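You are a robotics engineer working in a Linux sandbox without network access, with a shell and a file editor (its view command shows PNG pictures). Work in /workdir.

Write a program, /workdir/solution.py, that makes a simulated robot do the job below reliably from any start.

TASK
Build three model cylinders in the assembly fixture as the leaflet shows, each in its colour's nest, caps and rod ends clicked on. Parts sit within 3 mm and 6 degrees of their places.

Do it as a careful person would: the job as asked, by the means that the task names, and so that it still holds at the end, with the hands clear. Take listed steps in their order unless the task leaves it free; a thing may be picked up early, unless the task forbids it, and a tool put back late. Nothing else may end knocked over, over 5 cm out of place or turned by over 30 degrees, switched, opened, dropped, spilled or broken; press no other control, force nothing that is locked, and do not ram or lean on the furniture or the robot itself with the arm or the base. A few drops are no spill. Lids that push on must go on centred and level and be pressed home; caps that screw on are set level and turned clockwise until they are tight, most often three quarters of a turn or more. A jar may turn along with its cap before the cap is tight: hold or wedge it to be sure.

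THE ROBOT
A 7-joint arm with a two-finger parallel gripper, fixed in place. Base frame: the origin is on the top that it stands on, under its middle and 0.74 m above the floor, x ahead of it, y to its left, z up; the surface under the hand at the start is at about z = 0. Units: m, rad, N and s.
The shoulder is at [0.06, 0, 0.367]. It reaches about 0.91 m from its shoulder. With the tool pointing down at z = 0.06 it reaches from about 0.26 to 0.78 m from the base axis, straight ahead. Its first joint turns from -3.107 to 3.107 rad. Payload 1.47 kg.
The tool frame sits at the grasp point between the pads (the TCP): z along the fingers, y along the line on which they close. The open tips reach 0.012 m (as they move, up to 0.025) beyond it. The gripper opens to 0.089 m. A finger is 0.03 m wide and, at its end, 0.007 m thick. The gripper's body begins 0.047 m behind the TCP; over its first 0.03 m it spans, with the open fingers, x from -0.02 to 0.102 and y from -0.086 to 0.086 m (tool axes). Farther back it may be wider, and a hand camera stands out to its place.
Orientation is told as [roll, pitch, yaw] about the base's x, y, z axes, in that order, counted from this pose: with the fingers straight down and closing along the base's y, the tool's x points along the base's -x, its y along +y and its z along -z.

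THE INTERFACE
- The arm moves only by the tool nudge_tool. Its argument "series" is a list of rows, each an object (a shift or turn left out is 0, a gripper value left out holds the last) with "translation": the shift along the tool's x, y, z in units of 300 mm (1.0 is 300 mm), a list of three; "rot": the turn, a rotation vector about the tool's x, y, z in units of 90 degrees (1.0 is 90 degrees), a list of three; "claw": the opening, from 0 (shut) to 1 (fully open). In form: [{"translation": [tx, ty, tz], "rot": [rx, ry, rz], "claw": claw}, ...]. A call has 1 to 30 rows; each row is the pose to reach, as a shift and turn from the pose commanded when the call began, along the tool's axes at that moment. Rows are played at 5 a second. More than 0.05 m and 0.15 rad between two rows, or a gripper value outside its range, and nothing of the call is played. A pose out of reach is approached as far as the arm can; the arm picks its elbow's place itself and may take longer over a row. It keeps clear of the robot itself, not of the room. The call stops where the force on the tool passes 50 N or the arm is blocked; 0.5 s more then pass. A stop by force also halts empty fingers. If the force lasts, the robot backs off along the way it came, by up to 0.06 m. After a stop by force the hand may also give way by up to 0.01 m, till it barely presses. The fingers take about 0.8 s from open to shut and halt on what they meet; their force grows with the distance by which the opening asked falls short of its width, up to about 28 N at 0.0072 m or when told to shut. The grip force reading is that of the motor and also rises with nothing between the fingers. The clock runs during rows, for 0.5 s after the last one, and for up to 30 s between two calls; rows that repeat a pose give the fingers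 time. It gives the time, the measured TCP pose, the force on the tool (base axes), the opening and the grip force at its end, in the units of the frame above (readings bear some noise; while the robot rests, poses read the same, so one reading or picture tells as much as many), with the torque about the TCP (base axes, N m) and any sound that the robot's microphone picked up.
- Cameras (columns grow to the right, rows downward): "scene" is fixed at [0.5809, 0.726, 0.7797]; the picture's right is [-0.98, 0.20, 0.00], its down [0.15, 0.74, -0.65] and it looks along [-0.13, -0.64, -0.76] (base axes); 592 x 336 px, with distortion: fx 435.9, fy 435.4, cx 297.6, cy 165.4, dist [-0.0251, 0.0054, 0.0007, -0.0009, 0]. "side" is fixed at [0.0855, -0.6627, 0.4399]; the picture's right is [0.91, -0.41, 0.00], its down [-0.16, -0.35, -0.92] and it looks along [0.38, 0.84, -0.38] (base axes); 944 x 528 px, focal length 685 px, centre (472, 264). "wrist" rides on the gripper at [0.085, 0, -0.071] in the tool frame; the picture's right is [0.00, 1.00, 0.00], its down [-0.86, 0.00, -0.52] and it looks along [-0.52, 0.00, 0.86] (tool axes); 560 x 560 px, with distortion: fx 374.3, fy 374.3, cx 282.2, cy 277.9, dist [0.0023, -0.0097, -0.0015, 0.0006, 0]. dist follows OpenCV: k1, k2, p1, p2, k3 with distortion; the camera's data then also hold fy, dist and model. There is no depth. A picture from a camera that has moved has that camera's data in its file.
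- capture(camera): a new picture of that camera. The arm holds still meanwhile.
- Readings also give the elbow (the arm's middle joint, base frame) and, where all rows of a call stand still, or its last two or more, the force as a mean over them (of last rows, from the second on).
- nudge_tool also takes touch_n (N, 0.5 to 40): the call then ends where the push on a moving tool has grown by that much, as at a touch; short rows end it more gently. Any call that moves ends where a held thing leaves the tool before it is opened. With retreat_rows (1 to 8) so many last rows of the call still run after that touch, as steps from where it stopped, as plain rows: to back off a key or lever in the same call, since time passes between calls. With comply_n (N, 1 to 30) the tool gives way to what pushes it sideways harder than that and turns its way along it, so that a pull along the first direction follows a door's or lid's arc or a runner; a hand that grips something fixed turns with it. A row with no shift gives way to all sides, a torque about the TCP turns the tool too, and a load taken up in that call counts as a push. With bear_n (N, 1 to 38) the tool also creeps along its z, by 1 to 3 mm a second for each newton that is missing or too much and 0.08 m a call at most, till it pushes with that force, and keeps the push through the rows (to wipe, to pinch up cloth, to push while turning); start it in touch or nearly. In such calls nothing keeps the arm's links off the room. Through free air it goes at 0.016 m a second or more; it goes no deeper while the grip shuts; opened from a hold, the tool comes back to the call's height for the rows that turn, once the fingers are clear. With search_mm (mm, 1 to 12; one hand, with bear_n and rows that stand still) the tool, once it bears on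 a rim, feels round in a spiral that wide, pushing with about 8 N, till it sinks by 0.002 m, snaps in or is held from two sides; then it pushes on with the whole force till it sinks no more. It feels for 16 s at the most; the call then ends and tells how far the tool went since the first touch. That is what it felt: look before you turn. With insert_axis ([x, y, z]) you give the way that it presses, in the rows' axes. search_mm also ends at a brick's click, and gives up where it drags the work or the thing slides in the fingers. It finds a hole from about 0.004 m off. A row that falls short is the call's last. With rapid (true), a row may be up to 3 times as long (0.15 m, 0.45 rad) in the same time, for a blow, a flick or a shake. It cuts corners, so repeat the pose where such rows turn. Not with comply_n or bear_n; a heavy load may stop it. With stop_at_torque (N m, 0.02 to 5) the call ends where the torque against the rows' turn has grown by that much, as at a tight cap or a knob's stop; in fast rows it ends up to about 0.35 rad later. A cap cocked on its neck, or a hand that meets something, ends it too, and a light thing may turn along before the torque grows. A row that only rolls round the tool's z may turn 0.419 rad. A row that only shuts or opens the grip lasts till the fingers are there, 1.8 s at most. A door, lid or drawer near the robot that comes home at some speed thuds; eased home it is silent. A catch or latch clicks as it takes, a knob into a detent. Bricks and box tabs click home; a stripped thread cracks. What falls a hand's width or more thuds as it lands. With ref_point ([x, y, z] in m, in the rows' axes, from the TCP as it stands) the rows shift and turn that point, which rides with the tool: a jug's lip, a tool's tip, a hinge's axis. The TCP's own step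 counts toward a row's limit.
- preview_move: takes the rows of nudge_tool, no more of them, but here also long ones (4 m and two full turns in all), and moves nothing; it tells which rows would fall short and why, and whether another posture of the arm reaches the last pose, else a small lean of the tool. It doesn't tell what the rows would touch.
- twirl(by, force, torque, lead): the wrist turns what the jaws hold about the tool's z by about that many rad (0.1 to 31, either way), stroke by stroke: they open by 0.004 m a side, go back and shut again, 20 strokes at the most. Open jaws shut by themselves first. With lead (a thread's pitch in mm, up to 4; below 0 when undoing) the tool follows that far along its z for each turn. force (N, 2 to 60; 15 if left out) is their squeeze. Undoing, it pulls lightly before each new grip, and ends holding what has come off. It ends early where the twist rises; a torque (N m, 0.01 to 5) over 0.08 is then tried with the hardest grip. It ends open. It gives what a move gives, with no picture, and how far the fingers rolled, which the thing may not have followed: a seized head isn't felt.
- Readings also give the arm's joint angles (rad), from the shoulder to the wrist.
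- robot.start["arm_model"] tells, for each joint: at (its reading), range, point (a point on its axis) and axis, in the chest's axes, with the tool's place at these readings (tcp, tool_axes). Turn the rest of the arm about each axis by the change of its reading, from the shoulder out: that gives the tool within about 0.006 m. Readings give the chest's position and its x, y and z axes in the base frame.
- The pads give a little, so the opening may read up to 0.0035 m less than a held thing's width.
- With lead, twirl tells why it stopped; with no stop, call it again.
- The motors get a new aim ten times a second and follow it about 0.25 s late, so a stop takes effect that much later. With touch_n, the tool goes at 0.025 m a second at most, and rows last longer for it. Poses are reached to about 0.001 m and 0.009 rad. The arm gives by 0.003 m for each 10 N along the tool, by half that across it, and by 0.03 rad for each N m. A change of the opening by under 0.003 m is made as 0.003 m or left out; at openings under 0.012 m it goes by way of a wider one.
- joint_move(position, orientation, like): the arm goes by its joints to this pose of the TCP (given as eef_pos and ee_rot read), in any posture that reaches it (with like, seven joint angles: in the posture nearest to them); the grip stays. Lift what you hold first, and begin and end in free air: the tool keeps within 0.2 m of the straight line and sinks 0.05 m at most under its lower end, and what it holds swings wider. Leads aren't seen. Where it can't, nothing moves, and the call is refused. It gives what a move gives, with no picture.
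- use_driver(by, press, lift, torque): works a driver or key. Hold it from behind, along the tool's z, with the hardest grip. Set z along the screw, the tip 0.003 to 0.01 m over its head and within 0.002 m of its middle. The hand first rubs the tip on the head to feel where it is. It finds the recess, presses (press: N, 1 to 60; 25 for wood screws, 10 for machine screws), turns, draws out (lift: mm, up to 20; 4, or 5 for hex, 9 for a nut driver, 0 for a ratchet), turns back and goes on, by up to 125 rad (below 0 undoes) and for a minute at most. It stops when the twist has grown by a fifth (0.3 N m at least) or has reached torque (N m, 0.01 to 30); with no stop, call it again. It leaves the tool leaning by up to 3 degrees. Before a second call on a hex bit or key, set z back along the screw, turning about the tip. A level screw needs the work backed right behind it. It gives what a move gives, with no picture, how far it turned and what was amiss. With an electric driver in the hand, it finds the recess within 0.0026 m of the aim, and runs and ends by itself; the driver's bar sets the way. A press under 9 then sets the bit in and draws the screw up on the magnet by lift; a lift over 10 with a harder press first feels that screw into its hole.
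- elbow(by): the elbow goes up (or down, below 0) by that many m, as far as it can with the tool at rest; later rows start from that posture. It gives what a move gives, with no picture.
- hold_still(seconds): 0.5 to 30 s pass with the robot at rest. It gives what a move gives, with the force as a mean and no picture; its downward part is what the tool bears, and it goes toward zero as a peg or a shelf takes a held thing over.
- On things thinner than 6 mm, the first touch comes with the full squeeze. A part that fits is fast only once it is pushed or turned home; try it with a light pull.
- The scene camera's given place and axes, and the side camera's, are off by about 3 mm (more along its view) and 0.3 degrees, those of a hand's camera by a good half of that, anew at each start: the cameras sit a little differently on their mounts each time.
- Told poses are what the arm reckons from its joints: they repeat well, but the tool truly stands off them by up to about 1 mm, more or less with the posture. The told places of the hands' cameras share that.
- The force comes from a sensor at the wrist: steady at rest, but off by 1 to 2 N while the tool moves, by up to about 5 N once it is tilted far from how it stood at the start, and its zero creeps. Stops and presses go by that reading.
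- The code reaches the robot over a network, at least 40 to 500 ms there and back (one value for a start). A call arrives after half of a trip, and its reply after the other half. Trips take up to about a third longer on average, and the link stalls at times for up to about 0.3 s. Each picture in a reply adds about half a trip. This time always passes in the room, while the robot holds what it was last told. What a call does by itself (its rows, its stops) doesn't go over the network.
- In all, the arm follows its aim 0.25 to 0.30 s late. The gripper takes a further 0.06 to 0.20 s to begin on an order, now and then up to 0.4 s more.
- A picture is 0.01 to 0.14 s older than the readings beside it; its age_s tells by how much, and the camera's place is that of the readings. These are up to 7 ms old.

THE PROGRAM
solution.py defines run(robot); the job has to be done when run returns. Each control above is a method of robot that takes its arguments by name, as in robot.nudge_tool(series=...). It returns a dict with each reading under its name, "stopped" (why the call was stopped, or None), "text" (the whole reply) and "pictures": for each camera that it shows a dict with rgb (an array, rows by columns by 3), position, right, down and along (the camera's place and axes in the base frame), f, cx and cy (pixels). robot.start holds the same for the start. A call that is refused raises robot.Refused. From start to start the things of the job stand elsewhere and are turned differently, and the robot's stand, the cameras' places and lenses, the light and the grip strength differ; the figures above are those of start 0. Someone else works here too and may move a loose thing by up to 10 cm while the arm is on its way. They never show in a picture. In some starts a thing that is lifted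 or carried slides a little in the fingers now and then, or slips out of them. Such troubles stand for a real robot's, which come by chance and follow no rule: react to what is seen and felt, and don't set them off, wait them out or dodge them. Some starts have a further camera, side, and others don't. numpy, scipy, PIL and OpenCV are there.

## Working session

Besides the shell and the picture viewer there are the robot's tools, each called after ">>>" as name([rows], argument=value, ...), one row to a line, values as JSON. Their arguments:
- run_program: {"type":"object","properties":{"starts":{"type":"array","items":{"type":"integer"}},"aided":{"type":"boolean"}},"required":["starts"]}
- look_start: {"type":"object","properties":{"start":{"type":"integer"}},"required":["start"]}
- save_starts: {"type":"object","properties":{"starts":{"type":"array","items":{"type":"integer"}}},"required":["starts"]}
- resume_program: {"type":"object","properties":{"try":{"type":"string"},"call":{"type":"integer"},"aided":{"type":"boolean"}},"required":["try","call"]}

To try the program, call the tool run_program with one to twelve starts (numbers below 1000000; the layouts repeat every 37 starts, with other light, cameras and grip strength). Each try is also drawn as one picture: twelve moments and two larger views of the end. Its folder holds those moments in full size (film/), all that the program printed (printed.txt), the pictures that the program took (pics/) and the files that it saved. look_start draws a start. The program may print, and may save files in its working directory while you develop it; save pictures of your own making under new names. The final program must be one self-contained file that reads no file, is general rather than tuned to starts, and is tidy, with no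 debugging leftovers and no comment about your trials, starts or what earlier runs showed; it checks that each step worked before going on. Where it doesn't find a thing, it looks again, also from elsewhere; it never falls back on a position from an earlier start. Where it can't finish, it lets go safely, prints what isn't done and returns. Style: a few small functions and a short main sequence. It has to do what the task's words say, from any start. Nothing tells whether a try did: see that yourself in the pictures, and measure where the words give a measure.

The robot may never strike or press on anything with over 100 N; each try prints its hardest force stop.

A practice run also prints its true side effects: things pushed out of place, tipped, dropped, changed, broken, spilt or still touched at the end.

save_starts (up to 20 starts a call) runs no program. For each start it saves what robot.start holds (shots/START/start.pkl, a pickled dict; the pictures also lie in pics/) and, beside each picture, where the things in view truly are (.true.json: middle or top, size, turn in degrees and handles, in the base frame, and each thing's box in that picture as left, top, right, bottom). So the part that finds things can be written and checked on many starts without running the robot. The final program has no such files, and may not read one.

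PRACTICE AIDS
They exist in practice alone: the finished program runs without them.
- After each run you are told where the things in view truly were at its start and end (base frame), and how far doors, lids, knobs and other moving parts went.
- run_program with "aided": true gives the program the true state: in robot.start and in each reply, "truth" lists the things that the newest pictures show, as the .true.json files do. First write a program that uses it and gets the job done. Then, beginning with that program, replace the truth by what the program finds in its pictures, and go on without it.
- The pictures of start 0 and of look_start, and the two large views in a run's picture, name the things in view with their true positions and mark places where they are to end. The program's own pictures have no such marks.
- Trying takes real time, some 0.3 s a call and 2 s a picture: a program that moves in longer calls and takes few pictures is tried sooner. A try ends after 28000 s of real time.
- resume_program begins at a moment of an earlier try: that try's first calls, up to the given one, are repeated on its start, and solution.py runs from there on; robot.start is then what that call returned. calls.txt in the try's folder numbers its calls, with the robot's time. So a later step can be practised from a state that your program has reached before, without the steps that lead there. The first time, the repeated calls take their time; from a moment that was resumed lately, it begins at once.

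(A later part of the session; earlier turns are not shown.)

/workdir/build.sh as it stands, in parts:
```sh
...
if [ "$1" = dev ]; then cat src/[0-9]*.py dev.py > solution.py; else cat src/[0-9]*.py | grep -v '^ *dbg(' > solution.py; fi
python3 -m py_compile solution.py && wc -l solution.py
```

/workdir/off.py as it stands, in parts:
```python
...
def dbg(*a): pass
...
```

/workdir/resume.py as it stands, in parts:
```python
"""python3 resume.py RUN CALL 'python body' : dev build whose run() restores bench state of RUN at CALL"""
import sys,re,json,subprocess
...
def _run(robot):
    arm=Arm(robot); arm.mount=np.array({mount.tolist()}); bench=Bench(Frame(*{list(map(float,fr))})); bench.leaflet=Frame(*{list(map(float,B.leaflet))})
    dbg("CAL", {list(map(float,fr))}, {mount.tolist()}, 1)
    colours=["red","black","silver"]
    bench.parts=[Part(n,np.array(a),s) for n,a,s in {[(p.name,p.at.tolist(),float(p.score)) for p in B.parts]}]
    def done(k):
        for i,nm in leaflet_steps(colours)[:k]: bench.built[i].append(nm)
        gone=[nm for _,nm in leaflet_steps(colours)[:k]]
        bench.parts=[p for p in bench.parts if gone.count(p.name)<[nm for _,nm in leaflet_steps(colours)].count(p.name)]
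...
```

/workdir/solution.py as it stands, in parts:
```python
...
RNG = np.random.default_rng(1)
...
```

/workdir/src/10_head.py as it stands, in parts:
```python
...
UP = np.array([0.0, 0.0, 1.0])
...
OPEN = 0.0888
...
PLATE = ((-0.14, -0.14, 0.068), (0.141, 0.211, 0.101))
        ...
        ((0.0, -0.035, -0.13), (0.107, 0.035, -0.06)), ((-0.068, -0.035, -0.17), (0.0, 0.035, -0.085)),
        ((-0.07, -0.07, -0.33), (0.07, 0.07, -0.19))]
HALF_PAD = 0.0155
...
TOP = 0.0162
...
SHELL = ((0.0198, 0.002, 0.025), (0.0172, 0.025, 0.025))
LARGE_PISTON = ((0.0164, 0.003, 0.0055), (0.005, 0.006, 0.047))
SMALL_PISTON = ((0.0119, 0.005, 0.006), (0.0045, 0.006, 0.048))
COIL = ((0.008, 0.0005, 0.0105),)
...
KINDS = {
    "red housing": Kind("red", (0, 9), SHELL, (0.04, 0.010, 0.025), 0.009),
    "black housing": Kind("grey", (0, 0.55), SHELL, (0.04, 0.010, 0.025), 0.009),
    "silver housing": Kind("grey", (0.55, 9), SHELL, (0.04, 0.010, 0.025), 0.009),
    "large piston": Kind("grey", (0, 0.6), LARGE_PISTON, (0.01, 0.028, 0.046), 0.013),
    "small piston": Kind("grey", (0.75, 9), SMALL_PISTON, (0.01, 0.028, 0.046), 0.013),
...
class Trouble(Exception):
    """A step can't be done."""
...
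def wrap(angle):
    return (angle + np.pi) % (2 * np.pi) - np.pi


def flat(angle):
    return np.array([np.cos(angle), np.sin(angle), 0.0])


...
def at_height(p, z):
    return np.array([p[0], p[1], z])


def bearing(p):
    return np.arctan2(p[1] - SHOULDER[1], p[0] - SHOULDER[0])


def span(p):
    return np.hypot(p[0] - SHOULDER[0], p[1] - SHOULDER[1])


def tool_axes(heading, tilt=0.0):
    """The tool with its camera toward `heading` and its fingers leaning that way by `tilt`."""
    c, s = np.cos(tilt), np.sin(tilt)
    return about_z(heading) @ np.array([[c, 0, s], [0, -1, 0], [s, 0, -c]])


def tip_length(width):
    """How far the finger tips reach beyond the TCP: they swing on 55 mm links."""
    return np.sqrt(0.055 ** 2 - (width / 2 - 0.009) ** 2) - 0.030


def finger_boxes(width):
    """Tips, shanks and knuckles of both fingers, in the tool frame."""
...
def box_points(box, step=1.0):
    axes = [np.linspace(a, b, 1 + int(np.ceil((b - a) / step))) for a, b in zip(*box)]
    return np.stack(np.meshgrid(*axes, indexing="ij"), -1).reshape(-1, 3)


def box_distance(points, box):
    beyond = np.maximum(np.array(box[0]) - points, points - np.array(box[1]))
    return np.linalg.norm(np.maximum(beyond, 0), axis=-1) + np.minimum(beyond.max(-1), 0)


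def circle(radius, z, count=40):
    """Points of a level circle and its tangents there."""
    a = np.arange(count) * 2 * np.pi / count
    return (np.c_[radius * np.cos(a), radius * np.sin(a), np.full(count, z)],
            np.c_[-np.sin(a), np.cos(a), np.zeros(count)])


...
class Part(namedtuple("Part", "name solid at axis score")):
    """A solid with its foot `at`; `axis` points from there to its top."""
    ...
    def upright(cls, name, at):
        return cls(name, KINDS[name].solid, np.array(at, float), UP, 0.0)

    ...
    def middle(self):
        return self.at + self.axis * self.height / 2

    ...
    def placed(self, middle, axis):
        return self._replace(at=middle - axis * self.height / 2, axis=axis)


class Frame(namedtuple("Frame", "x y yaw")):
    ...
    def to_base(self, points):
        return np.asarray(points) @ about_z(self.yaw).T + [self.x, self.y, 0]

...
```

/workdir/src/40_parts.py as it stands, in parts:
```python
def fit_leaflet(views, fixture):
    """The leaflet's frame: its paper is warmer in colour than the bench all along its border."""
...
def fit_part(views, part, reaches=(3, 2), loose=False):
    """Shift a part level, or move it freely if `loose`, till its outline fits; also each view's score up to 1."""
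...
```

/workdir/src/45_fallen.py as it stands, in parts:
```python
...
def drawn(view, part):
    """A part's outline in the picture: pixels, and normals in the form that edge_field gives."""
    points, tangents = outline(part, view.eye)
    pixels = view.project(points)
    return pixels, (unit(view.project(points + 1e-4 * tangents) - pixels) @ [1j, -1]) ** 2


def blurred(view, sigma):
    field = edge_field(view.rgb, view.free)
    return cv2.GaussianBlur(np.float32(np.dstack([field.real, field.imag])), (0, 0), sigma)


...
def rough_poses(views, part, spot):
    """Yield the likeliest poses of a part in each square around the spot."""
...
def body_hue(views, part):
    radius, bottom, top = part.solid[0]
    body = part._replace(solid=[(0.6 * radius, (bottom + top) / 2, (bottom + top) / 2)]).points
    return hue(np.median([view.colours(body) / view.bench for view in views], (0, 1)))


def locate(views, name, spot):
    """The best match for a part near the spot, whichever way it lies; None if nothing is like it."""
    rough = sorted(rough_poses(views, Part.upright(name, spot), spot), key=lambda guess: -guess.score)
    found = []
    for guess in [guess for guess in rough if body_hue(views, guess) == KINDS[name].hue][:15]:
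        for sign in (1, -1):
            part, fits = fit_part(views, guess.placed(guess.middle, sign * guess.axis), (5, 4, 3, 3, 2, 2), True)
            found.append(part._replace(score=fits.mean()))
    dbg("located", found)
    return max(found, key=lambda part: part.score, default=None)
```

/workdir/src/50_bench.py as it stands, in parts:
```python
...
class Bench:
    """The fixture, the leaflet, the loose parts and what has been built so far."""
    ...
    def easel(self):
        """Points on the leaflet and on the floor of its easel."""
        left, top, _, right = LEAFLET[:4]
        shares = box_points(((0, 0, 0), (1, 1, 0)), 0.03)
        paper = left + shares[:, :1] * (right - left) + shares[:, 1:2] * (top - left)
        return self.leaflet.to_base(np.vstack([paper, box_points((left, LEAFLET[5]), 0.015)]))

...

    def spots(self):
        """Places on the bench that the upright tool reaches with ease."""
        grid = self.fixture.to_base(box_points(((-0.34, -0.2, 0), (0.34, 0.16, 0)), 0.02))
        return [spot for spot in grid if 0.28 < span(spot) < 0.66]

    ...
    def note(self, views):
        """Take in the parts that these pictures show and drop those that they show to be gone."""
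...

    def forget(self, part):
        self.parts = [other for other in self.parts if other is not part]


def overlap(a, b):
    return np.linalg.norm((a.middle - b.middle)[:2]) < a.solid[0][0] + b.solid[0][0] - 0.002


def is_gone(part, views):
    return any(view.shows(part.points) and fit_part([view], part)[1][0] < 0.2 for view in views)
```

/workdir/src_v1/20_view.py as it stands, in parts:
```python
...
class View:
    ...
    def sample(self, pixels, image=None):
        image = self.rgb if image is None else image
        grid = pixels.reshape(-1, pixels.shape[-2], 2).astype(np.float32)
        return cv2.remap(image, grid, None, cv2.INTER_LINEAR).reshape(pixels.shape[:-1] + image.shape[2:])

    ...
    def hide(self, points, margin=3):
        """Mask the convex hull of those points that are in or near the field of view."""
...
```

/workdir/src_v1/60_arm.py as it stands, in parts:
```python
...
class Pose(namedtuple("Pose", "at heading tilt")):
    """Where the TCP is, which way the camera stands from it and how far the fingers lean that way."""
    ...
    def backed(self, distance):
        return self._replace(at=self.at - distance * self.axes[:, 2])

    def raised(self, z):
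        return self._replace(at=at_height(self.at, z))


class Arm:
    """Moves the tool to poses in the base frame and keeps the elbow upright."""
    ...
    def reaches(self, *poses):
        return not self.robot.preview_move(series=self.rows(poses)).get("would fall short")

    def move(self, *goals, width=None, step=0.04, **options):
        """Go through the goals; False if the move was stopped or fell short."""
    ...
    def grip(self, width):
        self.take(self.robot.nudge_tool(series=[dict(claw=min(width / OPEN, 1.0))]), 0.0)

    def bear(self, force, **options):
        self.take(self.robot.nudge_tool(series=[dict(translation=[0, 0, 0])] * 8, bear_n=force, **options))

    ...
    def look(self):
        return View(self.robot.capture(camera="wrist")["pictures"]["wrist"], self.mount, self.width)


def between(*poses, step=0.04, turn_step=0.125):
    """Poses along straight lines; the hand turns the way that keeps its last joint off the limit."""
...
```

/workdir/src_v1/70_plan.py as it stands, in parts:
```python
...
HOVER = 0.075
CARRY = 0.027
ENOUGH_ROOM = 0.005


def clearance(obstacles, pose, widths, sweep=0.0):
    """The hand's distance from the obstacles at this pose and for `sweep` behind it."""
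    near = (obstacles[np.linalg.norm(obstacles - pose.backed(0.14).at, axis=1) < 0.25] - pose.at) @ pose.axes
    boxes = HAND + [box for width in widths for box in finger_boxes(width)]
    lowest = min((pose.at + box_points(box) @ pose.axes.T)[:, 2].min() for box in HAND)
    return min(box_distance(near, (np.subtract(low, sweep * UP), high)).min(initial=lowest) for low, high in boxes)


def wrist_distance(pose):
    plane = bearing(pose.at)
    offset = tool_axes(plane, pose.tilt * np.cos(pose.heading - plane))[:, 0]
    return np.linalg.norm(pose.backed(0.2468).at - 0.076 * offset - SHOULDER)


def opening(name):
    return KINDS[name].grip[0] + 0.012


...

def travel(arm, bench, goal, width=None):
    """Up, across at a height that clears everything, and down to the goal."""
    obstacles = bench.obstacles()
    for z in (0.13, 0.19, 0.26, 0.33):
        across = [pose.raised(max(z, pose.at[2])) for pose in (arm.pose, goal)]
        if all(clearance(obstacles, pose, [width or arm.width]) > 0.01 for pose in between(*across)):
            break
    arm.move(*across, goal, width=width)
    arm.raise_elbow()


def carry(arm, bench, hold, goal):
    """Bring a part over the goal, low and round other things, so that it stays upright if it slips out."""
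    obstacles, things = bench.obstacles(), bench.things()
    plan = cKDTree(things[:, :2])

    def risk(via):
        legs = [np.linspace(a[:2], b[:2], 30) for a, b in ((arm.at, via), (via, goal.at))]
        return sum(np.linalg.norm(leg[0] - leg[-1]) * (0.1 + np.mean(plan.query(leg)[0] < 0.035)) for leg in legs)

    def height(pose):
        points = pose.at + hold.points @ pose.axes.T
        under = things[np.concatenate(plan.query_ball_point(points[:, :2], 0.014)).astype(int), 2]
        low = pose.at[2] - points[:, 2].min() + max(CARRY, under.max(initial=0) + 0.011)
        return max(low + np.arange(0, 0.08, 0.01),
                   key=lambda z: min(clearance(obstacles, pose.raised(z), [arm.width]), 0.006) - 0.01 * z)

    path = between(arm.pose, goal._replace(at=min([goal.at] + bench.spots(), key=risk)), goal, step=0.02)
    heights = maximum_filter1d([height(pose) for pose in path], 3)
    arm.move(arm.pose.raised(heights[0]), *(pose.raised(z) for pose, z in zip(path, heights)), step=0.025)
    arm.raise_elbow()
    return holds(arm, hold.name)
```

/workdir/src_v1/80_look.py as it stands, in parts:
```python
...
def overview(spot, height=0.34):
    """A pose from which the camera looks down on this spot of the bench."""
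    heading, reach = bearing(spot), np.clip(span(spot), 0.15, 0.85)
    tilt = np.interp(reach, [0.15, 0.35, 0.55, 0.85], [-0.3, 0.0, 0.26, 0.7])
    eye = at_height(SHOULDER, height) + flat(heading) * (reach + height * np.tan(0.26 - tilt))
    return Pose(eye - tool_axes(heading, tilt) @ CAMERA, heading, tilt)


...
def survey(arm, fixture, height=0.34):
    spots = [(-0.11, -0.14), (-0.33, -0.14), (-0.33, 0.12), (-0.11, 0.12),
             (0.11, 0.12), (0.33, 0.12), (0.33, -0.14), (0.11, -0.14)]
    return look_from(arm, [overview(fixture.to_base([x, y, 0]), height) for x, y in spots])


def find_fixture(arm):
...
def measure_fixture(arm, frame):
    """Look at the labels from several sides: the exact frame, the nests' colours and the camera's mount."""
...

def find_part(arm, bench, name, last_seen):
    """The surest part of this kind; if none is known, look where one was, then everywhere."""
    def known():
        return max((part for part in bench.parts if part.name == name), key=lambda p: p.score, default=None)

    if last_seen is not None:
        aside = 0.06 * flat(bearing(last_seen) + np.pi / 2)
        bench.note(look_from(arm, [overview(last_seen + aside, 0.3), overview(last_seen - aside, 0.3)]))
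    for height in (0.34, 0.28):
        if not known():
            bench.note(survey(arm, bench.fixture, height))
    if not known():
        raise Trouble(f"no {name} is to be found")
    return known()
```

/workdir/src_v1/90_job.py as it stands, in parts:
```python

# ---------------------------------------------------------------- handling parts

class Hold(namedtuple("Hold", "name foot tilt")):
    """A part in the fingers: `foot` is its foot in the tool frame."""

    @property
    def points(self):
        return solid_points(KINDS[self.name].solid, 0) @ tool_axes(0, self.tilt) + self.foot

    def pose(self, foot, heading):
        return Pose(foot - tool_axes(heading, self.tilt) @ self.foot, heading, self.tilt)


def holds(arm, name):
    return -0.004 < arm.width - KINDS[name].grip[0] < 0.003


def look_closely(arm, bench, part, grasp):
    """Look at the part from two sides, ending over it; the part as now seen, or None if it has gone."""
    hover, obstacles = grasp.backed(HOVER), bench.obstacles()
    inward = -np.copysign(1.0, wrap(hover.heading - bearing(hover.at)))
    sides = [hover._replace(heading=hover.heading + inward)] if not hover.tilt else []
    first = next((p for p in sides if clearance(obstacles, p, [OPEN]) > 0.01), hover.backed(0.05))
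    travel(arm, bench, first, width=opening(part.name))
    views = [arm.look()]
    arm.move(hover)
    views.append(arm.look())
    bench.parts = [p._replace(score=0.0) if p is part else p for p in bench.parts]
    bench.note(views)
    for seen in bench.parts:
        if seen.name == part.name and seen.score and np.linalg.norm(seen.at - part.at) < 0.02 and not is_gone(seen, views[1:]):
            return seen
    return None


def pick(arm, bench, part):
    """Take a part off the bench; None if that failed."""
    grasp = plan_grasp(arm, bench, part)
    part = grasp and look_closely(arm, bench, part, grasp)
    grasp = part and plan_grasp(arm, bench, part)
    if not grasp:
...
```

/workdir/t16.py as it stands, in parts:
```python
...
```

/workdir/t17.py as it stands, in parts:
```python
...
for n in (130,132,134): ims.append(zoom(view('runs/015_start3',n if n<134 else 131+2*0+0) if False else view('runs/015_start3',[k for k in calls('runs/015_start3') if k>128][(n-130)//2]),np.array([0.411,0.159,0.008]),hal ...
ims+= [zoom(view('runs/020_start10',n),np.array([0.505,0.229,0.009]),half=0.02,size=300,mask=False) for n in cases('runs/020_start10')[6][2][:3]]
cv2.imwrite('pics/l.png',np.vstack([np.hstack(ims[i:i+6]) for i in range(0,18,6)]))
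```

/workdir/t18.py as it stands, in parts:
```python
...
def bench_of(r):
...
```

```bash
cd /workdir; python3 - <<'E'
p='src/10_head.py'; s=open(p).read()
s=s.replace('''        ((-0.07, -0.07, -0.33), (0.07, 0.07, -0.19))]''','''        ((-0.07, -0.07, -0.33), (0.07, 0.07, -0.19)), ((-0.125, -0.06, -0.3), (0.0, 0.06, -0.2))]''')
s=s.replace("((0.0164, 0.003, 0.0055)","((0.0164, 0.001, 0.0055)").replace("((0.0119, 0.005, 0.006)","((0.0121, 0.001, 0.0058)")
open(p,'w').write(s)

p='src/45_fallen.py'; s=open(p).read()
a=s.index('def locate(')
s=s[:a]+'''def evidence(views, fields, part):
    """How well the edges bear out a part, up to 1; an outline that explains more of them counts for more."""
    met = []
    for view, field in zip(views, fields):
        pixels, normals = drawn(view, part)
        met.extend((view.sample(pixels, field) @ [1, 1j] * normals.conj()).real[view.sample(pixels, view.free) > 0])
    return np.sum(met) / (len(met) + 25 * len(views))


def locate(views, name, spot):
    """The best match for a part near the spot, whichever way it lies; None if nothing is like it."""
    rough = sorted(rough_poses(views, Part.upright(name, spot), spot), key=lambda guess: -guess.score)
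    found, fields = [], [blurred(view, 0.7) for view in views]
    for guess in [guess for guess in rough if body_hue(views, guess) == KINDS[name].hue][:15]:
        for sign in (1, -1):
            part, _ = fit_part(views, guess.placed(guess.middle, sign * guess.axis), (5, 4, 3, 3, 2, 2), True)
            if part.points[:, 2].min() > -0.003:
                found.append(settled(part._replace(score=evidence(views, fields, part))))
    dbg("located", [(p.middle.round(4).tolist(), round(np.degrees(np.arccos(p.axis[2]))), round(float(p.score), 2)) for p in sorted(found, key=lambda p: -p.score)[:4]])
    return max(found, key=lambda part: part.score, default=None)


def settled(part):
    """A spring has no wrong way up, and what is about upright on the bench stands there."""
    if part.solid == COIL and part.axis[2] < 0:
        part = part.placed(part.middle, -part.axis)
    if part.axis[2] > 0.93 and part.at[2] < 0.003:
        part = part._replace(at=at_height(part.middle, 0.0), axis=UP)
    return part
'''
open(p,'w').write(s)

p='src/50_bench.py'; s=open(p).read()
s=s.replace('''    def spots(self):''','''    def mask_known(self, view):
        """Hide the known loose parts from a view, and the edges of those that are built in."""
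        for points in [self.easel(), box_points(PLATE, 0.02)] + [p.points for p in self.parts if p.score > 0.4]:
            view.hide(points, 2)
        for part in itertools.chain(*self.built):
            for pixel in drawn(view, part)[0]:
                cv2.circle(view.free, np.rint(pixel).astype(int), 3, 0, -1)

    def spots(self):''')
s=s.replace('''    def forget(self, part):''','''    def surest(self, name):
        return max((part for part in self.parts if part.name == name), key=lambda p: p.score, default=None)

    def forget(self, part):''')
open(p,'w').write(s)

p='src/70_plan.py'; s=open(p).read()
a=s.index('def opening('); b=s.index('def travel(')
s=s[:a]+'''class Grasp(namedtuple("Grasp", "pose part width")):
    """A pose of the hand, the part that it takes there, told in the tool frame, and the width held."""

    @classmethod
    def on(cls, part, pose, width):
        return cls(pose, part._replace(at=(part.at - pose.at) @ pose.axes, axis=part.axis @ pose.axes), width)

    @property
    def upright_tilt(self):
        """The tool's tilt at which the part is upright; 0 if it is held by its ends."""
        x, y, z = self.part.axis
        return np.arctan2(x, -z) if abs(y) < 0.7 else 0.0

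    def resting(self, spot, heading):
        """The pose that puts the part on the bench, as upright as the hand can; also how far it then drops."""
        pose = Pose(spot, heading, np.clip(self.upright_tilt, -0.6, 1.05))
        part, fingers = ((p @ pose.axes[2]).min() for p in (self.part.points, finger_corners(self.width)))
        at = at_height(spot - pose.axes @ self.part.middle, -min(part, fingers - 0.001))
        return pose._replace(at=at), max(part - fingers, 0.0)


def finger_corners(width):
    return box_points(finger_boxes(width)[0])


def standing_grasps(part, yaw):
    """Yield (cost, pose, width) for the ways to take a part: upright or leaning, mid-pad or near a pad's edge."""
    width, bottom, top = KINDS[part.name].grip
    for heading, tilt, offset in itertools.product(yaw + np.arange(48) * np.pi / 24, TILTS, OFFSETS):
        turn = abs(wrap(heading - bearing(part.at)))
        low = max(bottom - 0.003, 0.002) if tilt else bottom
        entry = low + abs(np.sin(tilt)) * (HALF_PAD + np.sign(tilt) * offset)
        if turn < (1.3 if tilt else 2.0) and entry < top - 0.0045:
            tips = tool_axes(heading, tilt) @ [offset, 0, tip_length(width)]
            yield (0.0005 * turn + 0.15 * abs(offset) + 0.003 * (abs(tilt) + 1) * (tilt != 0),
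                   Pose(at_height(part.at, entry) - tips, heading, tilt), width)


def fallen_grasps(part):
    """The same for a fallen part: by its sides, so that it can be stood up, or else by its ends, to move it."""
    radius, bottom, top = part.solid[0]
    across, bottom, top = KINDS[part.name].grip if part.axis[2] > 0.55 else (2 * radius, bottom, top)
    for heading, tilt in itertools.product(np.arctan2(*part.axis[1::-1]) + np.arange(32) * np.pi / 16, TILTS):
        turn, axes = abs(wrap(heading - bearing(part.at))), tool_axes(heading, tilt)
        askew = abs(part.axis @ axes[:, 1])
        if turn > (1.3 if tilt else 2.7) or 0.3 < askew < 0.97:
            continue
        width, height = (across, (bottom + top) / 2) if askew < 0.5 else (part.height, part.height / 2)
        for offset, depth in itertools.product(OFFSETS, (0.011, 0.008, 0.006, 0.004, 0.002)):
            pose = Pose(part.at + height * part.axis - axes @ [offset, 0, tip_length(width) - depth], heading, tilt)
            if pose.at[2] + (finger_corners(width) @ axes[2]).min() > 0.001:
                grasp = Grasp.on(part, pose, width)
                rest, drop = grasp.resting(part.at, heading)
                lean = abs(grasp.upright_tilt - rest.tilt)
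                yield (0.0003 * turn + 0.1 * abs(offset) + 0.002 * (abs(tilt) + abs(rest.tilt)) + 0.015 * askew
                       + 0.8 * max(0.006 - depth, 0.1 * (0.011 - depth)) + 0.012 * max(lean - 0.4, 0) + 0.3 * drop,
                       pose, width)


def plan_grasp(arm, bench, part):
    """The cheapest grasp with enough room that the arm reaches; None if there is none."""
    obstacles, best, best_worth = bench.obstacles(but=part), None, -1.0
    grasps = standing_grasps(part, bench.fixture.yaw) if part.stands else fallen_grasps(part)
    for cost, pose, width in sorted(grasps, key=lambda grasp: grasp[0]):
        if ENOUGH_ROOM - cost <= best_worth:
            break
        if 0.135 < wrist_distance(pose) < 0.636:
            room = min(clearance(obstacles, pose, (width + GAP, width), HOVER), ENOUGH_ROOM)
            if room > max(best_worth + cost, 0.0005) and is_reachable(arm, pose):
                best, best_worth = Grasp.on(part, pose, width), room - cost
    dbg("plan", part.name, part.at, part.score, best and (best.pose.at.round(4), round(wrap(best.pose.heading - bearing(part.at)), 2), best.pose.tilt), best_worth, *(("ODD", part.axis, best.part.middle, best.upright_tilt, best.width) if best and not part.stands else ()))
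    return best


def is_reachable(arm, pose):
    """Steep poses well away from the robot's body need no preview."""
    if box_distance(at_height(pose.at, 0.08), PLATE) > 0.13 and wrist_distance(pose) < 0.62 and abs(pose.tilt) < 0.5:
        return True
    return arm.reaches(*between(arm.pose, pose.backed(HOVER), step=0.1, turn_step=0.4), pose)


'''+s[b:]
s=s.replace('''ENOUGH_ROOM = 0.005
''','''GAP = 0.012
ENOUGH_ROOM = 0.005
TILTS = (0, -0.3, -0.45, -0.6, 0.25, 0.45, 0.65, 0.85)
OFFSETS = (0, -0.005, 0.005, -0.01, 0.01, -0.0115, 0.0115)
''')
s=s.replace("def carry(arm, bench, hold, goal):","def carry(arm, bench, grasp, goal):").replace("hold.points @","grasp.part.points @").replace("return holds(arm, hold.name)","return holds(arm, grasp)")
open(p,'w').write(s)

p='src/80_look.py'; s=open(p).read()
a=s.index('def find_part(')
s=s[:a]+'''def look_round(arm, bench, spot):
    """Pictures of a spot from three sides, or from higher up where the hand can't get round it."""
    obstacles, views = bench.obstacles(), []
    for turn in np.copysign(1.9, wrap(arm.pose.heading - bearing(arm.at))) * np.array([1, 0, -1]):
        heading, aside = bearing(spot) + turn, spot + 0.04 * turn * flat(bearing(spot) + np.pi / 2)
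        poses = [Pose(at_height(spot, 0.12) + 0.03 * flat(heading), heading, 0.0)] * (0.28 < span(spot) < 0.68)
        poses += [overview(aside, height) for height in (0.26, 0.32, 0.4)]
        travel(arm, bench, next((p for p in poses if clearance(obstacles, p, [OPEN]) > 0.01), poses[-1]), OPEN)
        views.append(arm.look())
        bench.mask_known(views[-1])
    return views


def search(arm, bench, name, place):
    """Find a part, however it lies: around the place where it last was, then all over the bench."""
    bench.parts = [p for p in bench.parts if p.name != name or np.linalg.norm((p.middle - place)[:2]) > 0.02]
    grid, found = bench.fixture.to_base(box_points(((-0.32, -0.17, 0), (0.32, 0.15, 0)), 0.17)), []
    for spot in [at_height(place, 0)] + sorted(grid, key=lambda spot: np.linalg.norm(spot - place)):
        dbg("SEARCH", name, spot)
        found += filter(None, [locate(look_round(arm, bench, spot), name, spot)])
        if found and found[-1].score > 0.4:
            break
    part = max(found, key=lambda part: part.score, default=None)
    if not part or part.score < 0.25:
        raise Trouble(f"no {name} is to be found")
    bench.parts = [other for other in bench.parts if not overlap(part, other)] + [part]
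    return part


def look_closely(arm, bench, part, grasp):
    """Look at the part from two sides, ending over it; the part as now seen, or None if it has gone."""
    hover, obstacles = grasp.pose.backed(HOVER), bench.obstacles()
    inward = -np.copysign(1.0, wrap(hover.heading - bearing(hover.at)))
    sides = [hover._replace(heading=hover.heading + inward)] if not hover.tilt else []
    first = next((p for p in sides if clearance(obstacles, p, [OPEN]) > 0.01), hover.backed(0.05))
    travel(arm, bench, first, width=grasp.width + GAP)
    views = [arm.look()]
    arm.move(hover)
    views.append(arm.look())
    bench.forget(part)
    if not part.stands:
        seen, (fit,) = fit_part(views[1:], part, (6, 4, 3, 2))
        dbg("refit", seen.at - part.at, fit)
        return seen if fit > 0.3 else None
    bench.parts.append(part._replace(score=0.0))
    bench.note(views)
    near = [p for p in bench.parts if p.name == part.name and np.linalg.norm(p.at - part.at) < 0.02]
    return next((p for p in near if p.score and not is_gone(p, views[1:])), None)
'''
open(p,'w').write(s)

open('src/90_job.py','w').write('''

# ---------------------------------------------------------------- handling parts

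def holds(arm, grasp):
    return -0.005 < arm.width - grasp.width < 0.005


def pick(arm, bench, part):
    """Take a part and lift it a little; the grasp, or None if that failed."""
    grasp = plan_grasp(arm, bench, part)
    part = grasp and look_closely(arm, bench, part, grasp)
    grasp = part and plan_grasp(arm, bench, part)
    if not grasp:
        return None
    bench.forget(part)
    pose = grasp.pose
    if abs(wrap(pose.heading - arm.pose.heading)) > 0.3 or abs(pose.tilt - arm.pose.tilt) > 0.1:
        travel(arm, bench, pose.backed(HOVER), grasp.width + GAP)
    if arm.move(pose.backed(0.06), pose, step=0.005, touch_n=6):
        grasp = Grasp.on(part, pose._replace(at=arm.at), grasp.width)
        arm.grip(0.0)
        if holds(arm, grasp) and arm.move(pose.raised(pose.at[2] + CARRY), step=0.015) and holds(arm, grasp):
            return grasp
    let_go(arm, grasp.width)
    return None


def let_go(arm, width):
    arm.grip(max(width + GAP, arm.width + GAP / 2))
    clear = arm.pose.backed(np.clip(0.115 - arm.at[2], 0, 0.06))
    arm.move(clear, clear.raised(max(clear.at[2], 0.115)), step=0.02)


def set_down(arm, bench, grasp):
    """Stand the held part on the nearest free spot at which it can be taken straight from above."""
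    obstacles = bench.obstacles()
    turn = np.clip(wrap(arm.pose.heading - bearing(arm.at)), -2, 2) * (abs(grasp.upright_tilt) < 0.2)
    low = obstacles[obstacles[:, 2] < 0.11]
    for spot in sorted(bench.spots(), key=lambda spot: np.linalg.norm(spot - arm.at)):
        if np.linalg.norm((low - spot)[:, :2], axis=1).min() > 0.04:
            pose, _ = grasp.resting(spot, bearing(spot) + turn)
            if clearance(obstacles, pose, [grasp.width + GAP], HOVER) > ENOUGH_ROOM and is_reachable(arm, pose):
                break
    else:
        raise Trouble(f"there is no room to set the {grasp.part.name} down")
    dbg("rest", spot, pose.at, pose.tilt)
    if not carry(arm, bench, grasp, pose):
        return arm.at
    arm.move(pose.raised(pose.at[2] - 0.001), step=0.003, touch_n=4)
    let_go(arm, grasp.width)
    return spot


# ---------------------------------------------------------------- building

def fitting_heading(bench):
    """The hand's heading at the nests: its fingers close along their row."""
    across = bench.fixture.yaw + np.array([0.5, -0.5]) * np.pi
    return across[np.argmin(abs(wrap(across - bearing(bench.nests[1]))))]


def insert(arm, bench, grasp, goal, stack):
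    """Lower the held part into its place and release it; it stays in the fingers if it doesn't go in."""
    entry = max([TOP] + [part.at[2] + part.height for part in stack])
    rest = goal.at[2] + (0.015 if goal.name == "spring" else 0.0)
    pose = Pose(at_height(goal.at, rest), fitting_heading(bench), 0.0)
    pose = pose._replace(at=pose.at - pose.axes @ (grasp.part.at * [1, 0, 1]))
    if not carry(arm, bench, grasp, pose):
        return
    for force in (5, 9):
        if holds(arm, grasp) and arm.measured[2] > pose.at[2] + 0.003:
            arm.move(pose.raised(arm.at[2]), pose.raised(pose.at[2] - 0.0005), step=0.003, touch_n=force)
            dbg("lowered", goal.name, arm.measured[2] - pose.at[2], (arm.measured - pose.at)[:2] * 1000)
    if arm.measured[2] - pose.at[2] < min(0.012, 0.6 * (entry - rest)):
        let_go(arm, grasp.width)


def bring(arm, bench, part, goal, stack):
    """Put a part in if it can be taken upright, else stand it where it can; the place where it was left."""
    grasp = pick(arm, bench, part)
    if not grasp:
        return part.middle
    if part.stands and not grasp.pose.tilt:
        insert(arm, bench, grasp, goal, stack)
    return set_down(arm, bench, grasp) if holds(arm, grasp) else arm.at


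def is_seated(arm, bench, goal):
    """Whether a look at the nest shows the part in its place; a piston counts by its rod."""
    rod = "piston" in goal.name
    shape = goal._replace(solid=[(goal.solid[1][0], 0.024, goal.height)]) if rod else goal
    above = at_height(goal.at, 0.11)
    for turn in (0.0, 0.7):
        if turn or np.linalg.norm(arm.at - above) > 0.015:
            arm.move(arm.pose.raised(0.11), Pose(above, fitting_heading(bench) + turn, 0.0), width=0.05)
        view = arm.look()
        seen, (fit,) = fit_part([view], shape, (4, 3, 2))
        dbg("seated", goal.name, (seen.at - goal.at) @ view.tool * 1000, fit, arm.snapped)
        if fit > (0.33 if rod else 0.56) and np.linalg.norm(seen.at - goal.at) < 0.003:
            return True
    return False


def click_on(arm, bench, goal):
    """Press a part home with the finger tips, which on a cap stand on both sides of the rod."""
    width = 0.022 * (goal.name == "cap")
    touch = Pose(goal.at + (goal.height + tip_length(width)) * UP, fitting_heading(bench), 0.0)
    for force in (26, 36):
        arm.move(arm.pose.raised(max(arm.at[2], 0.11)), touch.raised(0.11), width=width)
        arm.move(touch.backed(0.004), step=0.01)
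        arm.bear(force, comply_n=2)
        arm.move(arm.pose.backed(0.05), step=0.02)
        if arm.snapped:
            return True
    return False


def build_in(arm, bench, index, name):
    """Get one part into its place, looking for it anew whenever it was moved, dropped or set down."""
    goal = Part.upright(name, at_height(bench.nests[index], KINDS[name].seat))
    part = bench.surest(name) or search(arm, bench, name, goal.at)
    for _ in range(12):
        arm.snapped = False
        place = bring(arm, bench, part, goal, bench.built[index])
        at_nest = np.linalg.norm((place - goal.at)[:2]) < 0.03
        part = goal if at_nest and is_seated(arm, bench, goal) else search(arm, bench, name, place)
        if np.linalg.norm(part.middle - goal.middle) < 0.003 and part.axis[2] > 0.95:
            if name not in ("cap", "rod end") or click_on(arm, bench, goal):
                bench.forget(part)
                bench.built[index].append(goal)
                return
    raise Trouble(f"the {name} doesn't go in")


def leaflet_steps(colours):
    """(nest, part) in the leaflet's order."""
    stacks = [(f"{colour} housing", "small piston" if colour == "black" else "large piston",
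               "spring", "cap", "rod end") for colour in colours]
    return [(index, stack[step]) for step in range(5) for index, stack in enumerate(stacks)]


def run(robot):
    arm = Arm(robot)
    fixture, colours = measure_fixture(arm, find_fixture(arm))
    bench, views = Bench(fixture), survey(arm, fixture)
    bench.leaflet = fit_leaflet(views, fixture)
    bench.note(views)
    try:
        for index, name in leaflet_steps(colours):
            build_in(arm, bench, index, name)
    except Trouble as trouble:
        print("Not done:", trouble)
    arm.move(arm.pose.raised(0.25))
''')

s=open('resume.py').read()
s=s.replace("bench.parts=[Part(n,np.array(a),s) for n,a,s in","bench.parts=[Part.upright(n,a)._replace(score=s) for n,a,s in")
s=s.replace("bench.built[i].append(nm)","bench.built[i].append(Part.upright(nm,at_height(bench.nests[i],KINDS[nm].seat)))")
open('resume.py','w').write(s)
E
./build.sh dev; OMP_NUM_THREADS=1 python3 t7.py
```

```text
1159 solution.py
010_start0 miss [] fp [] [(0.49, 'spring'), (0.61, 'small piston')] 6.4
010_start2 miss [] fp [] [(0.55, 'silver housing'), (0.57, 'small piston')] 8.1
009_start3 miss [] fp [] [(0.51, 'small piston'), (0.53, 'silver housing')] 6.1
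010_start4 miss [('spring', array([0.389, 0.447]))] fp [('spring', [0.392, 0.443], 0.55)] [(0.59, 'spring'), (0.59, 'spring')] 6.6
010_start7 miss [] fp [('large piston', [0.096, -0.252], 0.26)] [(0.47, 'spring'), (0.55, 'silver housing')] 7.2
009_start8 miss [] fp [] [(0.58, 'silver housing'), (0.59, 'small piston')] 8.5
010_start10 miss [] fp [('spring', [0.136, -0.211], 0.25)] [(0.48, 'small piston'), (0.61, 'spring')] 5.8
009_start11 miss [] fp [('spring', [-0.052, -0.196], 0.28)] [(0.56, 'spring'), (0.62, 'black housing')] 6.2
010_start12 miss [] fp [('spring', [0.033, -0.318], 0.29)] [(0.61, 'small piston'), (0.63, 'spring')] 5.6
010_start17 miss [] fp [('spring', [0.035, -0.176], 0.25)] [(0.55, 'silver housing'), (0.56, 'spring')] 6.3
010_start18 miss [] fp [('spring', [-0.154, -0.197], 0.25)] [(0.33, 'rod end'), (0.45, 'spring')] 6.5
010_start19 miss [] fp [('spring', [0.07, -0.283], 0.3)] [(0.54, 'small piston'), (0.55, 'black housing')] 6.3
```

```bash
cd /workdir; cat > inject.py <<'E'

_build_in = build_in
_armed = [0]
def build_in(arm, bench, index, name):
    _armed[0] = 1
    dbg("STEP", index, name)
    if 'seed' not in globals(): globals()['seed'] = 1; globals()['RNG'] = np.random.default_rng(int(abs(bench.fixture.x) * 1e6))
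    return _build_in(arm, bench, index, name)
def DROP():
    if _armed[0]:
        _armed[0] -= 1
        return RNG.uniform(0.008, 0.06)
    return 0
E
sed -i 's#^python3 -m py_compile#[ "$2" = inject ] \&\& cat inject.py >> solution.py\npython3 -m py_compile#' build.sh; cat build.sh; ./build.sh dev inject
cat > ev.py <<'E'
"""events of a run, compactly"""
import sys,re,json,numpy as np
NM={'spring':'short spring','cap':'blue cap'}
r='runs/'+sys.argv[1]; lo=int(sys.argv[2]) if len(sys.argv)>2 else 0; hi=int(sys.argv[3]) if len(sys.argv)>3 else 1e9
n=0;T=[];name=''
for l in open(r+'/log.txt'):
    m=re.match(r'(\d+) ',l)
    if m: n=int(m[1])
    if l.startswith('#T'): T=json.loads(l[3:])
    if l.startswith('## SEARCH'): name=re.match(r'## SEARCH ([a-z ]+) \[',l)[1]; spot=np.array(json.loads(l[l.index('['):]))
    if not lo<=n<=hi: continue
    if m:
        for k in ('heard: thud','blocked','passed 50','force on the tool passed','fall short'):
            if k in l and 'preview' not in l: print(n,'!!',k)
    elif l.startswith('## STEP'): print(n,l[3:].strip())
    elif l.startswith('## located'):
        c=eval(l[11:]); tr=sorted([(t[1],t[2]) for t in T if t[0]==NM.get(name,name)],key=lambda t:np.linalg.norm(np.array(t[0])-(c[0][0] if c else spot)))[:1]
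        d=[x for x in c[1:] if np.linalg.norm(np.subtract(x[0],c[0][0]))>0.003 or abs(x[1]-c[0][1])>30][:1]
        print('  ',n,'found',str(c[:1]).replace(' ',''),'true',str(tr).replace(' ',''),'next',[x[1:] for x in d])
    elif l.startswith('## plan') and ('ODD' in l or 'None' in l):
        print('  ',n,re.sub(r'np.float64|array| ','',l[l.index(']')+8:].strip())[:150])
    elif l.startswith('## rest'): print('  ',n,'rest tilt',l.split()[-1])
    elif l.startswith('## refit') and float(l.split()[-1])<0.5: print('  ',n,l[3:].strip())
    elif l.startswith('## seated'): print('  ',n,'seated',l.split()[-2],end='\n')
E
```

```text
#!/bin/bash
cd /workdir
if [ "$1" = dev ]; then cat src/[0-9]*.py dev.py > solution.py; else cat src/[0-9]*.py | grep -v '^ *dbg(' > solution.py; fi
[ "$2" = inject ] && cat inject.py >> solution.py
python3 -m py_compile solution.py && wc -l solution.py
1172 solution.py
```

>>> run_program(starts=[2,5], aided=true)

```text
start 2: the program crashed; ended at 72 s after 43 calls; force stops 0; side effects: none; picture: runs/024_start2/film.png
truly, at the start (base frame, m): red housing middle [0.422, 0.112, 0.013], turned -62.0 degrees; large piston middle [0.676, 0.336, 0.024], turned 13.0 degrees; short spring middle [0.832, 0.06, 0.006], turned -85.0 degrees; black housing middle [0.525, 0.087, 0.013], turned -155.0 degrees; small piston middle [0.608, 0.244, 0.024], turned -140.0 degrees; short spring middle [0.32, 0.307, 0.006], turned -162.0 degrees; silver housing middle [0.69, 0.093, 0.013], turned -62.0 degrees; large piston middle [0.544, 0.016, 0.024], turned -151.0 degrees; short spring middle [0.46, 0.032, 0.006], turned 29.0 degrees; blue cap middle [0.508, 0.257, 0.006], turned 83.0 degrees; rod end middle [0.309, 0.093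, 0.009], turned 2.0 degrees; blue cap middle [0.238, 0.127, 0.006], turned -26.0 degrees; rod end middle [0.251, 0.317, 0.009], turned -127.0 degrees; blue cap middle [0.381, 0.278, 0.006], turned -66.0 degrees; rod end middle [0.168, 0.066, 0.009], turned -21.0 degrees; leaflet middle [0.45, -0.136, 0.133], turned 180.0 degrees
truly, at the end (base frame, m): red housing middle [0.499, 0.122, 0.021], turned -75.0 degrees; large piston middle [0.676, 0.336, 0.024], turned 13.0 degrees; black housing middle [0.525, 0.087, 0.013], turned -155.0 degrees; small piston middle [0.608, 0.244, 0.024], turned -140.0 degrees; short spring middle [0.32, 0.307, 0.006], turned -162.0 degrees; silver housing middle [0.69, 0.093, 0.013], turned -62.0 degrees; large piston middle [0.544, 0.016, 0.024], turned -151.0 degrees; short spring middle [0.46, 0.032, 0.006], turned 29.0 degrees; blue cap middle [0.508, 0.257, 0.006], turned 83.0 degrees; rod end middle [0.309, 0.093, 0.009], turned 2.0 degrees; blue cap middle [0.238, 0.127, 0.006], turned -26.0 degrees; rod end middle [0.251, 0.317, 0.009], turned -127.0 degrees; blue cap middle [0.381, 0.278, 0.006], turned -66.0 degrees; rod end middle [0.168, 0.066, 0.009], turned -21.0 degrees; leaflet middle [0.45, -0.136, 0.133], turned 180.0 degrees
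Traceback (most recent call last):
  File "solution.py", line 1157, in run
    _run(LOG)
    ~~~~^^^^^
  File "solution.py", line 1114, in run
    build_in(arm, bench, index, name)
    ~~~~~~~~^^^^^^^^^^^^^^^^^^^^^^^^^
  File "solution.py", line 1167, in build_in
    return _build_in(arm, bench, index, name)
  File "solution.py", line 1090, in build_in
    part = goal if at_nest and is_seated(arm, bench, goal) else search(arm, bench, name, place)
                                                                ~~~~~~^^^^^^^^^^^^^^^^^^^^^^^^^
  File "solution.py", line 935, in search
    found += filter(None, [locate(look_round(arm, bench, spot), name, spot)])
                                  ~~~~~~~~~~^^^^^^^^^^^^^^^^^^
  File "solution.py", line 921, in look_round
    poses = [Pose(at_height(spot, 0.12) + 0.03 * flat(heading), heading, 0.0)] * (0.28 < span(spot) < 0.68)
            ~~~~~~~~~~~~~~~~~~~~~~~~~~~~~~~~~~~~~~~~~~~~~~~~~~~~~~~~~~~~~~~~~~~^~~~~~~~~~~~~~~~~~~~~~~~~~~~
TypeError: can't multiply sequence by non-int of type 'numpy.bool'

start 5: the program crashed; ended at 75 s after 43 calls; force stops 0; side effects: none; picture: runs/024_start5/film.png
truly, at the start (base frame, m): red housing middle [0.38, 0.287, 0.013], turned -12.0 degrees; large piston middle [0.466, 0.29, 0.024], turned 35.0 degrees; short spring middle [0.733, 0.301, 0.006], turned 22.0 degrees; black housing middle [0.674, 0.386, 0.013], turned 145.0 degrees; small piston middle [0.585, 0.352, 0.024], turned 167.0 degrees; short spring middle [0.317, -0.054, 0.006], turned 114.0 degrees; silver housing middle [0.652, 0.119, 0.013], turned 4.0 degrees; large piston middle [0.465, 0.062, 0.024], turned -129.0 degrees; short spring middle [0.598, 0.186, 0.006], turned -18.0 degrees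; blue cap middle [0.213, 0.142, 0.006], turned -39.0 degrees; rod end middle [0.482, -0.011, 0.009], turned 21.0 degrees; blue cap middle [0.556, 0.092, 0.006], turned 28.0 degrees; rod end middle [0.508, 0.119, 0.009], turned -172.0 degrees; blue cap middle [0.389, -0.044, 0.006], turned -22.0 degrees; rod end middle [0.387, 0.198, 0.009], turned 167.0 degrees; leaflet middle [0.716, -0.036, 0.133], turned -135.0 degrees
truly, at the end (base frame, m): red housing middle [0.501, 0.244, 0.029], turned -100.0 degrees; large piston middle [0.466, 0.29, 0.024], turned 35.0 degrees; short spring middle [0.733, 0.301, 0.006], turned 22.0 degrees; black housing middle [0.674, 0.386, 0.013], turned 145.0 degrees; small piston middle [0.585, 0.352, 0.024], turned 167.0 degrees; short spring middle [0.317, -0.054, 0.006], turned 114.0 degrees; silver housing middle [0.652, 0.119, 0.013], turned 4.0 degrees; large piston middle [0.465, 0.062, 0.024], turned -129.0 degrees; short spring middle [0.598, 0.186, 0.006], turned -18.0 degrees; blue cap middle [0.213, 0.142, 0.006], turned -39.0 degrees; rod end middle [0.482, -0.011, 0.009], turned 21.0 degrees; blue cap middle [0.556, 0.092, 0.006], turned 28.0 degrees; rod end middle [0.508, 0.119, 0.009], turned -172.0 degrees; blue cap middle [0.389, -0.044, 0.006], turned -22.0 degrees; rod end middle [0.387, 0.198, 0.009], turned 167.0 degrees; leaflet middle [0.716, -0.036, 0.133], turned -135.0 degrees
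Traceback (most recent call last):
  File "solution.py", line 1157, in run
    _run(LOG)
    ~~~~^^^^^
  File "solution.py", line 1114, in run
    build_in(arm, bench, index, name)
    ~~~~~~~~^^^^^^^^^^^^^^^^^^^^^^^^^
  File "solution.py", line 1167, in build_in
    return _build_in(arm, bench, index, name)
  File "solution.py", line 1090, in build_in
    part = goal if at_nest and is_seated(arm, bench, goal) else search(arm, bench, name, place)
                                                                ~~~~~~^^^^^^^^^^^^^^^^^^^^^^^^^
  File "solution.py", line 935, in search
    found += filter(None, [locate(look_round(arm, bench, spot), name, spot)])
                                  ~~~~~~~~~~^^^^^^^^^^^^^^^^^^
  File "solution.py", line 921, in look_round
    poses = [Pose(at_height(spot, 0.12) + 0.03 * flat(heading), heading, 0.0)] * (0.28 < span(spot) < 0.68)
            ~~~~~~~~~~~~~~~~~~~~~~~~~~~~~~~~~~~~~~~~~~~~~~~~~~~~~~~~~~~~~~~~~~~^~~~~~~~~~~~~~~~~~~~~~~~~~~~
TypeError: can't multiply sequence by non-int of type 'numpy.bool'
```

```bash
cd /workdir; python3 - <<'E'
p='src/80_look.py'; s=open(p).read()
s=s.replace('''        poses = [Pose(at_height(spot, 0.12) + 0.03 * flat(heading), heading, 0.0)] * (0.28 < span(spot) < 0.68)
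        poses += [overview(aside, height) for height in (0.26, 0.32, 0.4)]
''','''        poses = [overview(aside, height) for height in (0.26, 0.32, 0.4)]
        if 0.28 < span(spot) < 0.68:
            poses.insert(0, Pose(at_height(spot, 0.12) + 0.03 * flat(heading), heading, 0.0))
''')
open(p,'w').write(s)
E
cat > t21.py <<'E'
from t18 import *
class A:
    pose=Pose(np.array([0.45,0.1,0.2]),0.2,0.0)
    def reaches(s,*p): return True
B=bench_of('runs/020_start10'); B.parts=[]
spot=np.array([0.5,-0.08,0]); print(span(spot),bearing(spot))
for name,z,lean in (('rod end',0.009,90),('spring',0.008,90),('red housing',0.02,90),('small piston',0.0087,100),('large piston',0.0108,105),('rod end',0.0085,180),('cap',0.0055,180),('cap',0.02,90),('red housing',0.0125,180)):
    for az in (0,1.5,3.0):
        ax=flat(bearing(spot)+az)*np.sin(np.radians(lean))+UP*np.cos(np.radians(lean))
        p=Part.upright(name,spot).placed(at_height(spot,z),ax); t0=time.time(); g=plan_grasp(A(),B,p)
        if not g: print(name,az,None); continue
        rest,drop=g.resting(spot,0)
        print(name,lean,az,'turn %.2f tilt %.2f w %.3f'%(wrap(g.pose.heading-bearing(spot)),g.pose.tilt,g.width),'foot',(g.part.at*1000).round(1),'tip %.1f'%(1000*tip_length(g.width)),'rest %.2f lean %.2f drop %.1f'%(rest.tilt,g.upright_tilt-rest.tilt,drop*1000),'%.1fs'%(time.time()-t0), 'clr %.3f'%clearance(B.obstacles()[:1],rest,[g.width]))
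E
python3 t21.py
```

```text
0.4472135954999579 -0.17985349979247828
rod end 90 0 turn 0.00 tilt 0.00 w 0.018 foot [-12.5   0.   19. ] tip 25.0 rest 1.05 lean 0.52 drop 1.1 0.3s clr 0.010
rod end 90 1.5 turn 1.50 tilt 0.00 w 0.018 foot [-12.5  -0.   19. ] tip 25.0 rest 1.05 lean 0.52 drop 1.1 0.3s clr 0.010
rod end 90 3.0 turn -0.14 tilt 0.65 w 0.018 foot [-5.5  0.  23.5] tip 25.0 rest -0.60 lean -0.32 drop 10.2 0.2s clr 0.019
spring 90 0 turn 0.00 tilt 0.00 w 0.016 foot [-15.5   0.   19. ] tip 25.0 rest 1.05 lean 0.52 drop 0.0 0.1s clr 0.010
spring 90 1.5 turn 1.50 tilt 0.00 w 0.016 foot [-15.5   0.   19. ] tip 25.0 rest 1.05 lean 0.52 drop 0.0 0.2s clr 0.010
spring 90 3.0 turn -0.14 tilt 0.65 w 0.016 foot [-5.6 -0.  24.3] tip 25.0 rest -0.60 lean -0.32 drop 10.4 0.2s clr 0.019
red housing 90 0 turn 0.00 tilt 0.00 w 0.040 foot [-13.5  -0.   12.9] tip 23.9 rest 1.05 lean 0.52 drop 0.0 0.5s clr 0.010
red housing 90 1.5 turn 1.50 tilt 0.00 w 0.040 foot [-13.5  -0.   12.9] tip 23.9 rest 1.05 lean 0.52 drop 0.0 0.5s clr 0.010
red housing 90 3.0 turn -0.14 tilt 0.65 w 0.040 foot [10.7 -0.  21.1] tip 23.9 rest -0.60 lean -0.32 drop 0.7 0.4s clr 0.019
small piston 100 0 turn 0.00 tilt -0.30 w 0.024 foot [-3.4 -0.  19.3] tip 24.9 rest 1.05 lean 0.40 drop 9.6 0.3s clr 0.010
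small piston 100 1.5 turn 1.50 tilt 0.00 w 0.024 foot [-14.8  -0.   13.3] tip 24.9 rest 1.05 lean 0.70 drop 0.0 0.2s clr 0.010
small piston 100 3.0 turn -0.14 tilt 0.65 w 0.024 foot [-2.  -0.  20.5] tip 24.9 rest -0.60 lean -0.50 drop 8.7 0.3s clr 0.019
large piston 105 0 turn 0.00 tilt -0.30 w 0.033 foot [-13.2   0.   18.6] tip 24.5 rest 1.05 lean 0.48 drop 0.0 0.4s clr 0.011
large piston 105 1.5 turn 1.50 tilt 0.00 w 0.033 foot [-8.1  0.  15.7] tip 24.5 rest 1.05 lean 0.78 drop 0.0 0.1s clr 0.010
large piston 105 3.0 turn -0.14 tilt 0.85 w 0.033 foot [ 2.7  0.  22.3] tip 24.5 rest -0.60 lean -0.38 drop 3.8 0.3s clr 0.019
rod end 180 0 turn 0.00 tilt 0.85 w 0.018 foot [-5.9  0.  14.1] tip 25.0 rest -0.60 lean -1.69 drop 10.4 0.6s clr 0.019
rod end 180 1.5 turn -0.07 tilt 0.85 w 0.018 foot [-5.9  0.  14.1] tip 25.0 rest -0.60 lean -1.69 drop 10.4 0.5s clr 0.019
rod end 180 3.0 turn 0.05 tilt 0.85 w 0.018 foot [-5.9 -0.  14.1] tip 25.0 rest -0.60 lean -1.69 drop 10.4 0.5s clr 0.019
cap 180 0 turn 0.00 tilt 0.00 w 0.040 foot [ 0.   0.  14.4] tip 23.9 rest 1.05 lean 2.09 drop 0.0 0.4s clr 0.013
cap 180 1.5 turn -0.07 tilt 0.00 w 0.040 foot [ 0.   0.  14.4] tip 23.9 rest 1.05 lean 2.09 drop 0.0 0.4s clr 0.013
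cap 180 3.0 turn 1.63 tilt 0.00 w 0.040 foot [ 0.   0.  14.4] tip 23.9 rest 1.05 lean 2.09 drop 0.0 0.3s clr 0.013
cap 90 0 turn 0.00 tilt 0.00 w 0.040 foot [-12.5   0.   12.9] tip 23.9 rest 1.05 lean 0.52 drop 0.7 0.4s clr 0.010
cap 90 1.5 turn 1.50 tilt 0.00 w 0.040 foot [-12.5   0.   12.9] tip 23.9 rest 1.05 lean 0.52 drop 0.7 0.4s clr 0.010
cap 90 3.0 turn -0.14 tilt 0.65 w 0.040 foot [11.   0.  22.4] tip 23.9 rest -0.60 lean -0.32 drop 0.0 0.5s clr 0.019
red housing 180 0 turn 0.59 tilt -0.60 w 0.040 foot [-2.6  0.   8.8] tip 23.9 rest 1.05 lean 1.49 drop 0.0 1.1s clr 0.010
red housing 180 1.5 turn 0.52 tilt -0.60 w 0.040 foot [-2.6 -0.   8.8] tip 23.9 rest 1.05 lean 1.49 drop 0.0 1.2s clr 0.010
red housing 180 3.0 turn 0.45 tilt -0.60 w 0.040 foot [-2.6 -0.   8.8] tip 23.9 rest 1.05 lean 1.49 drop 0.0 1.2s clr 0.010
```

```bash
cd /workdir; ./build.sh dev inject
```

```text
1173 solution.py
```

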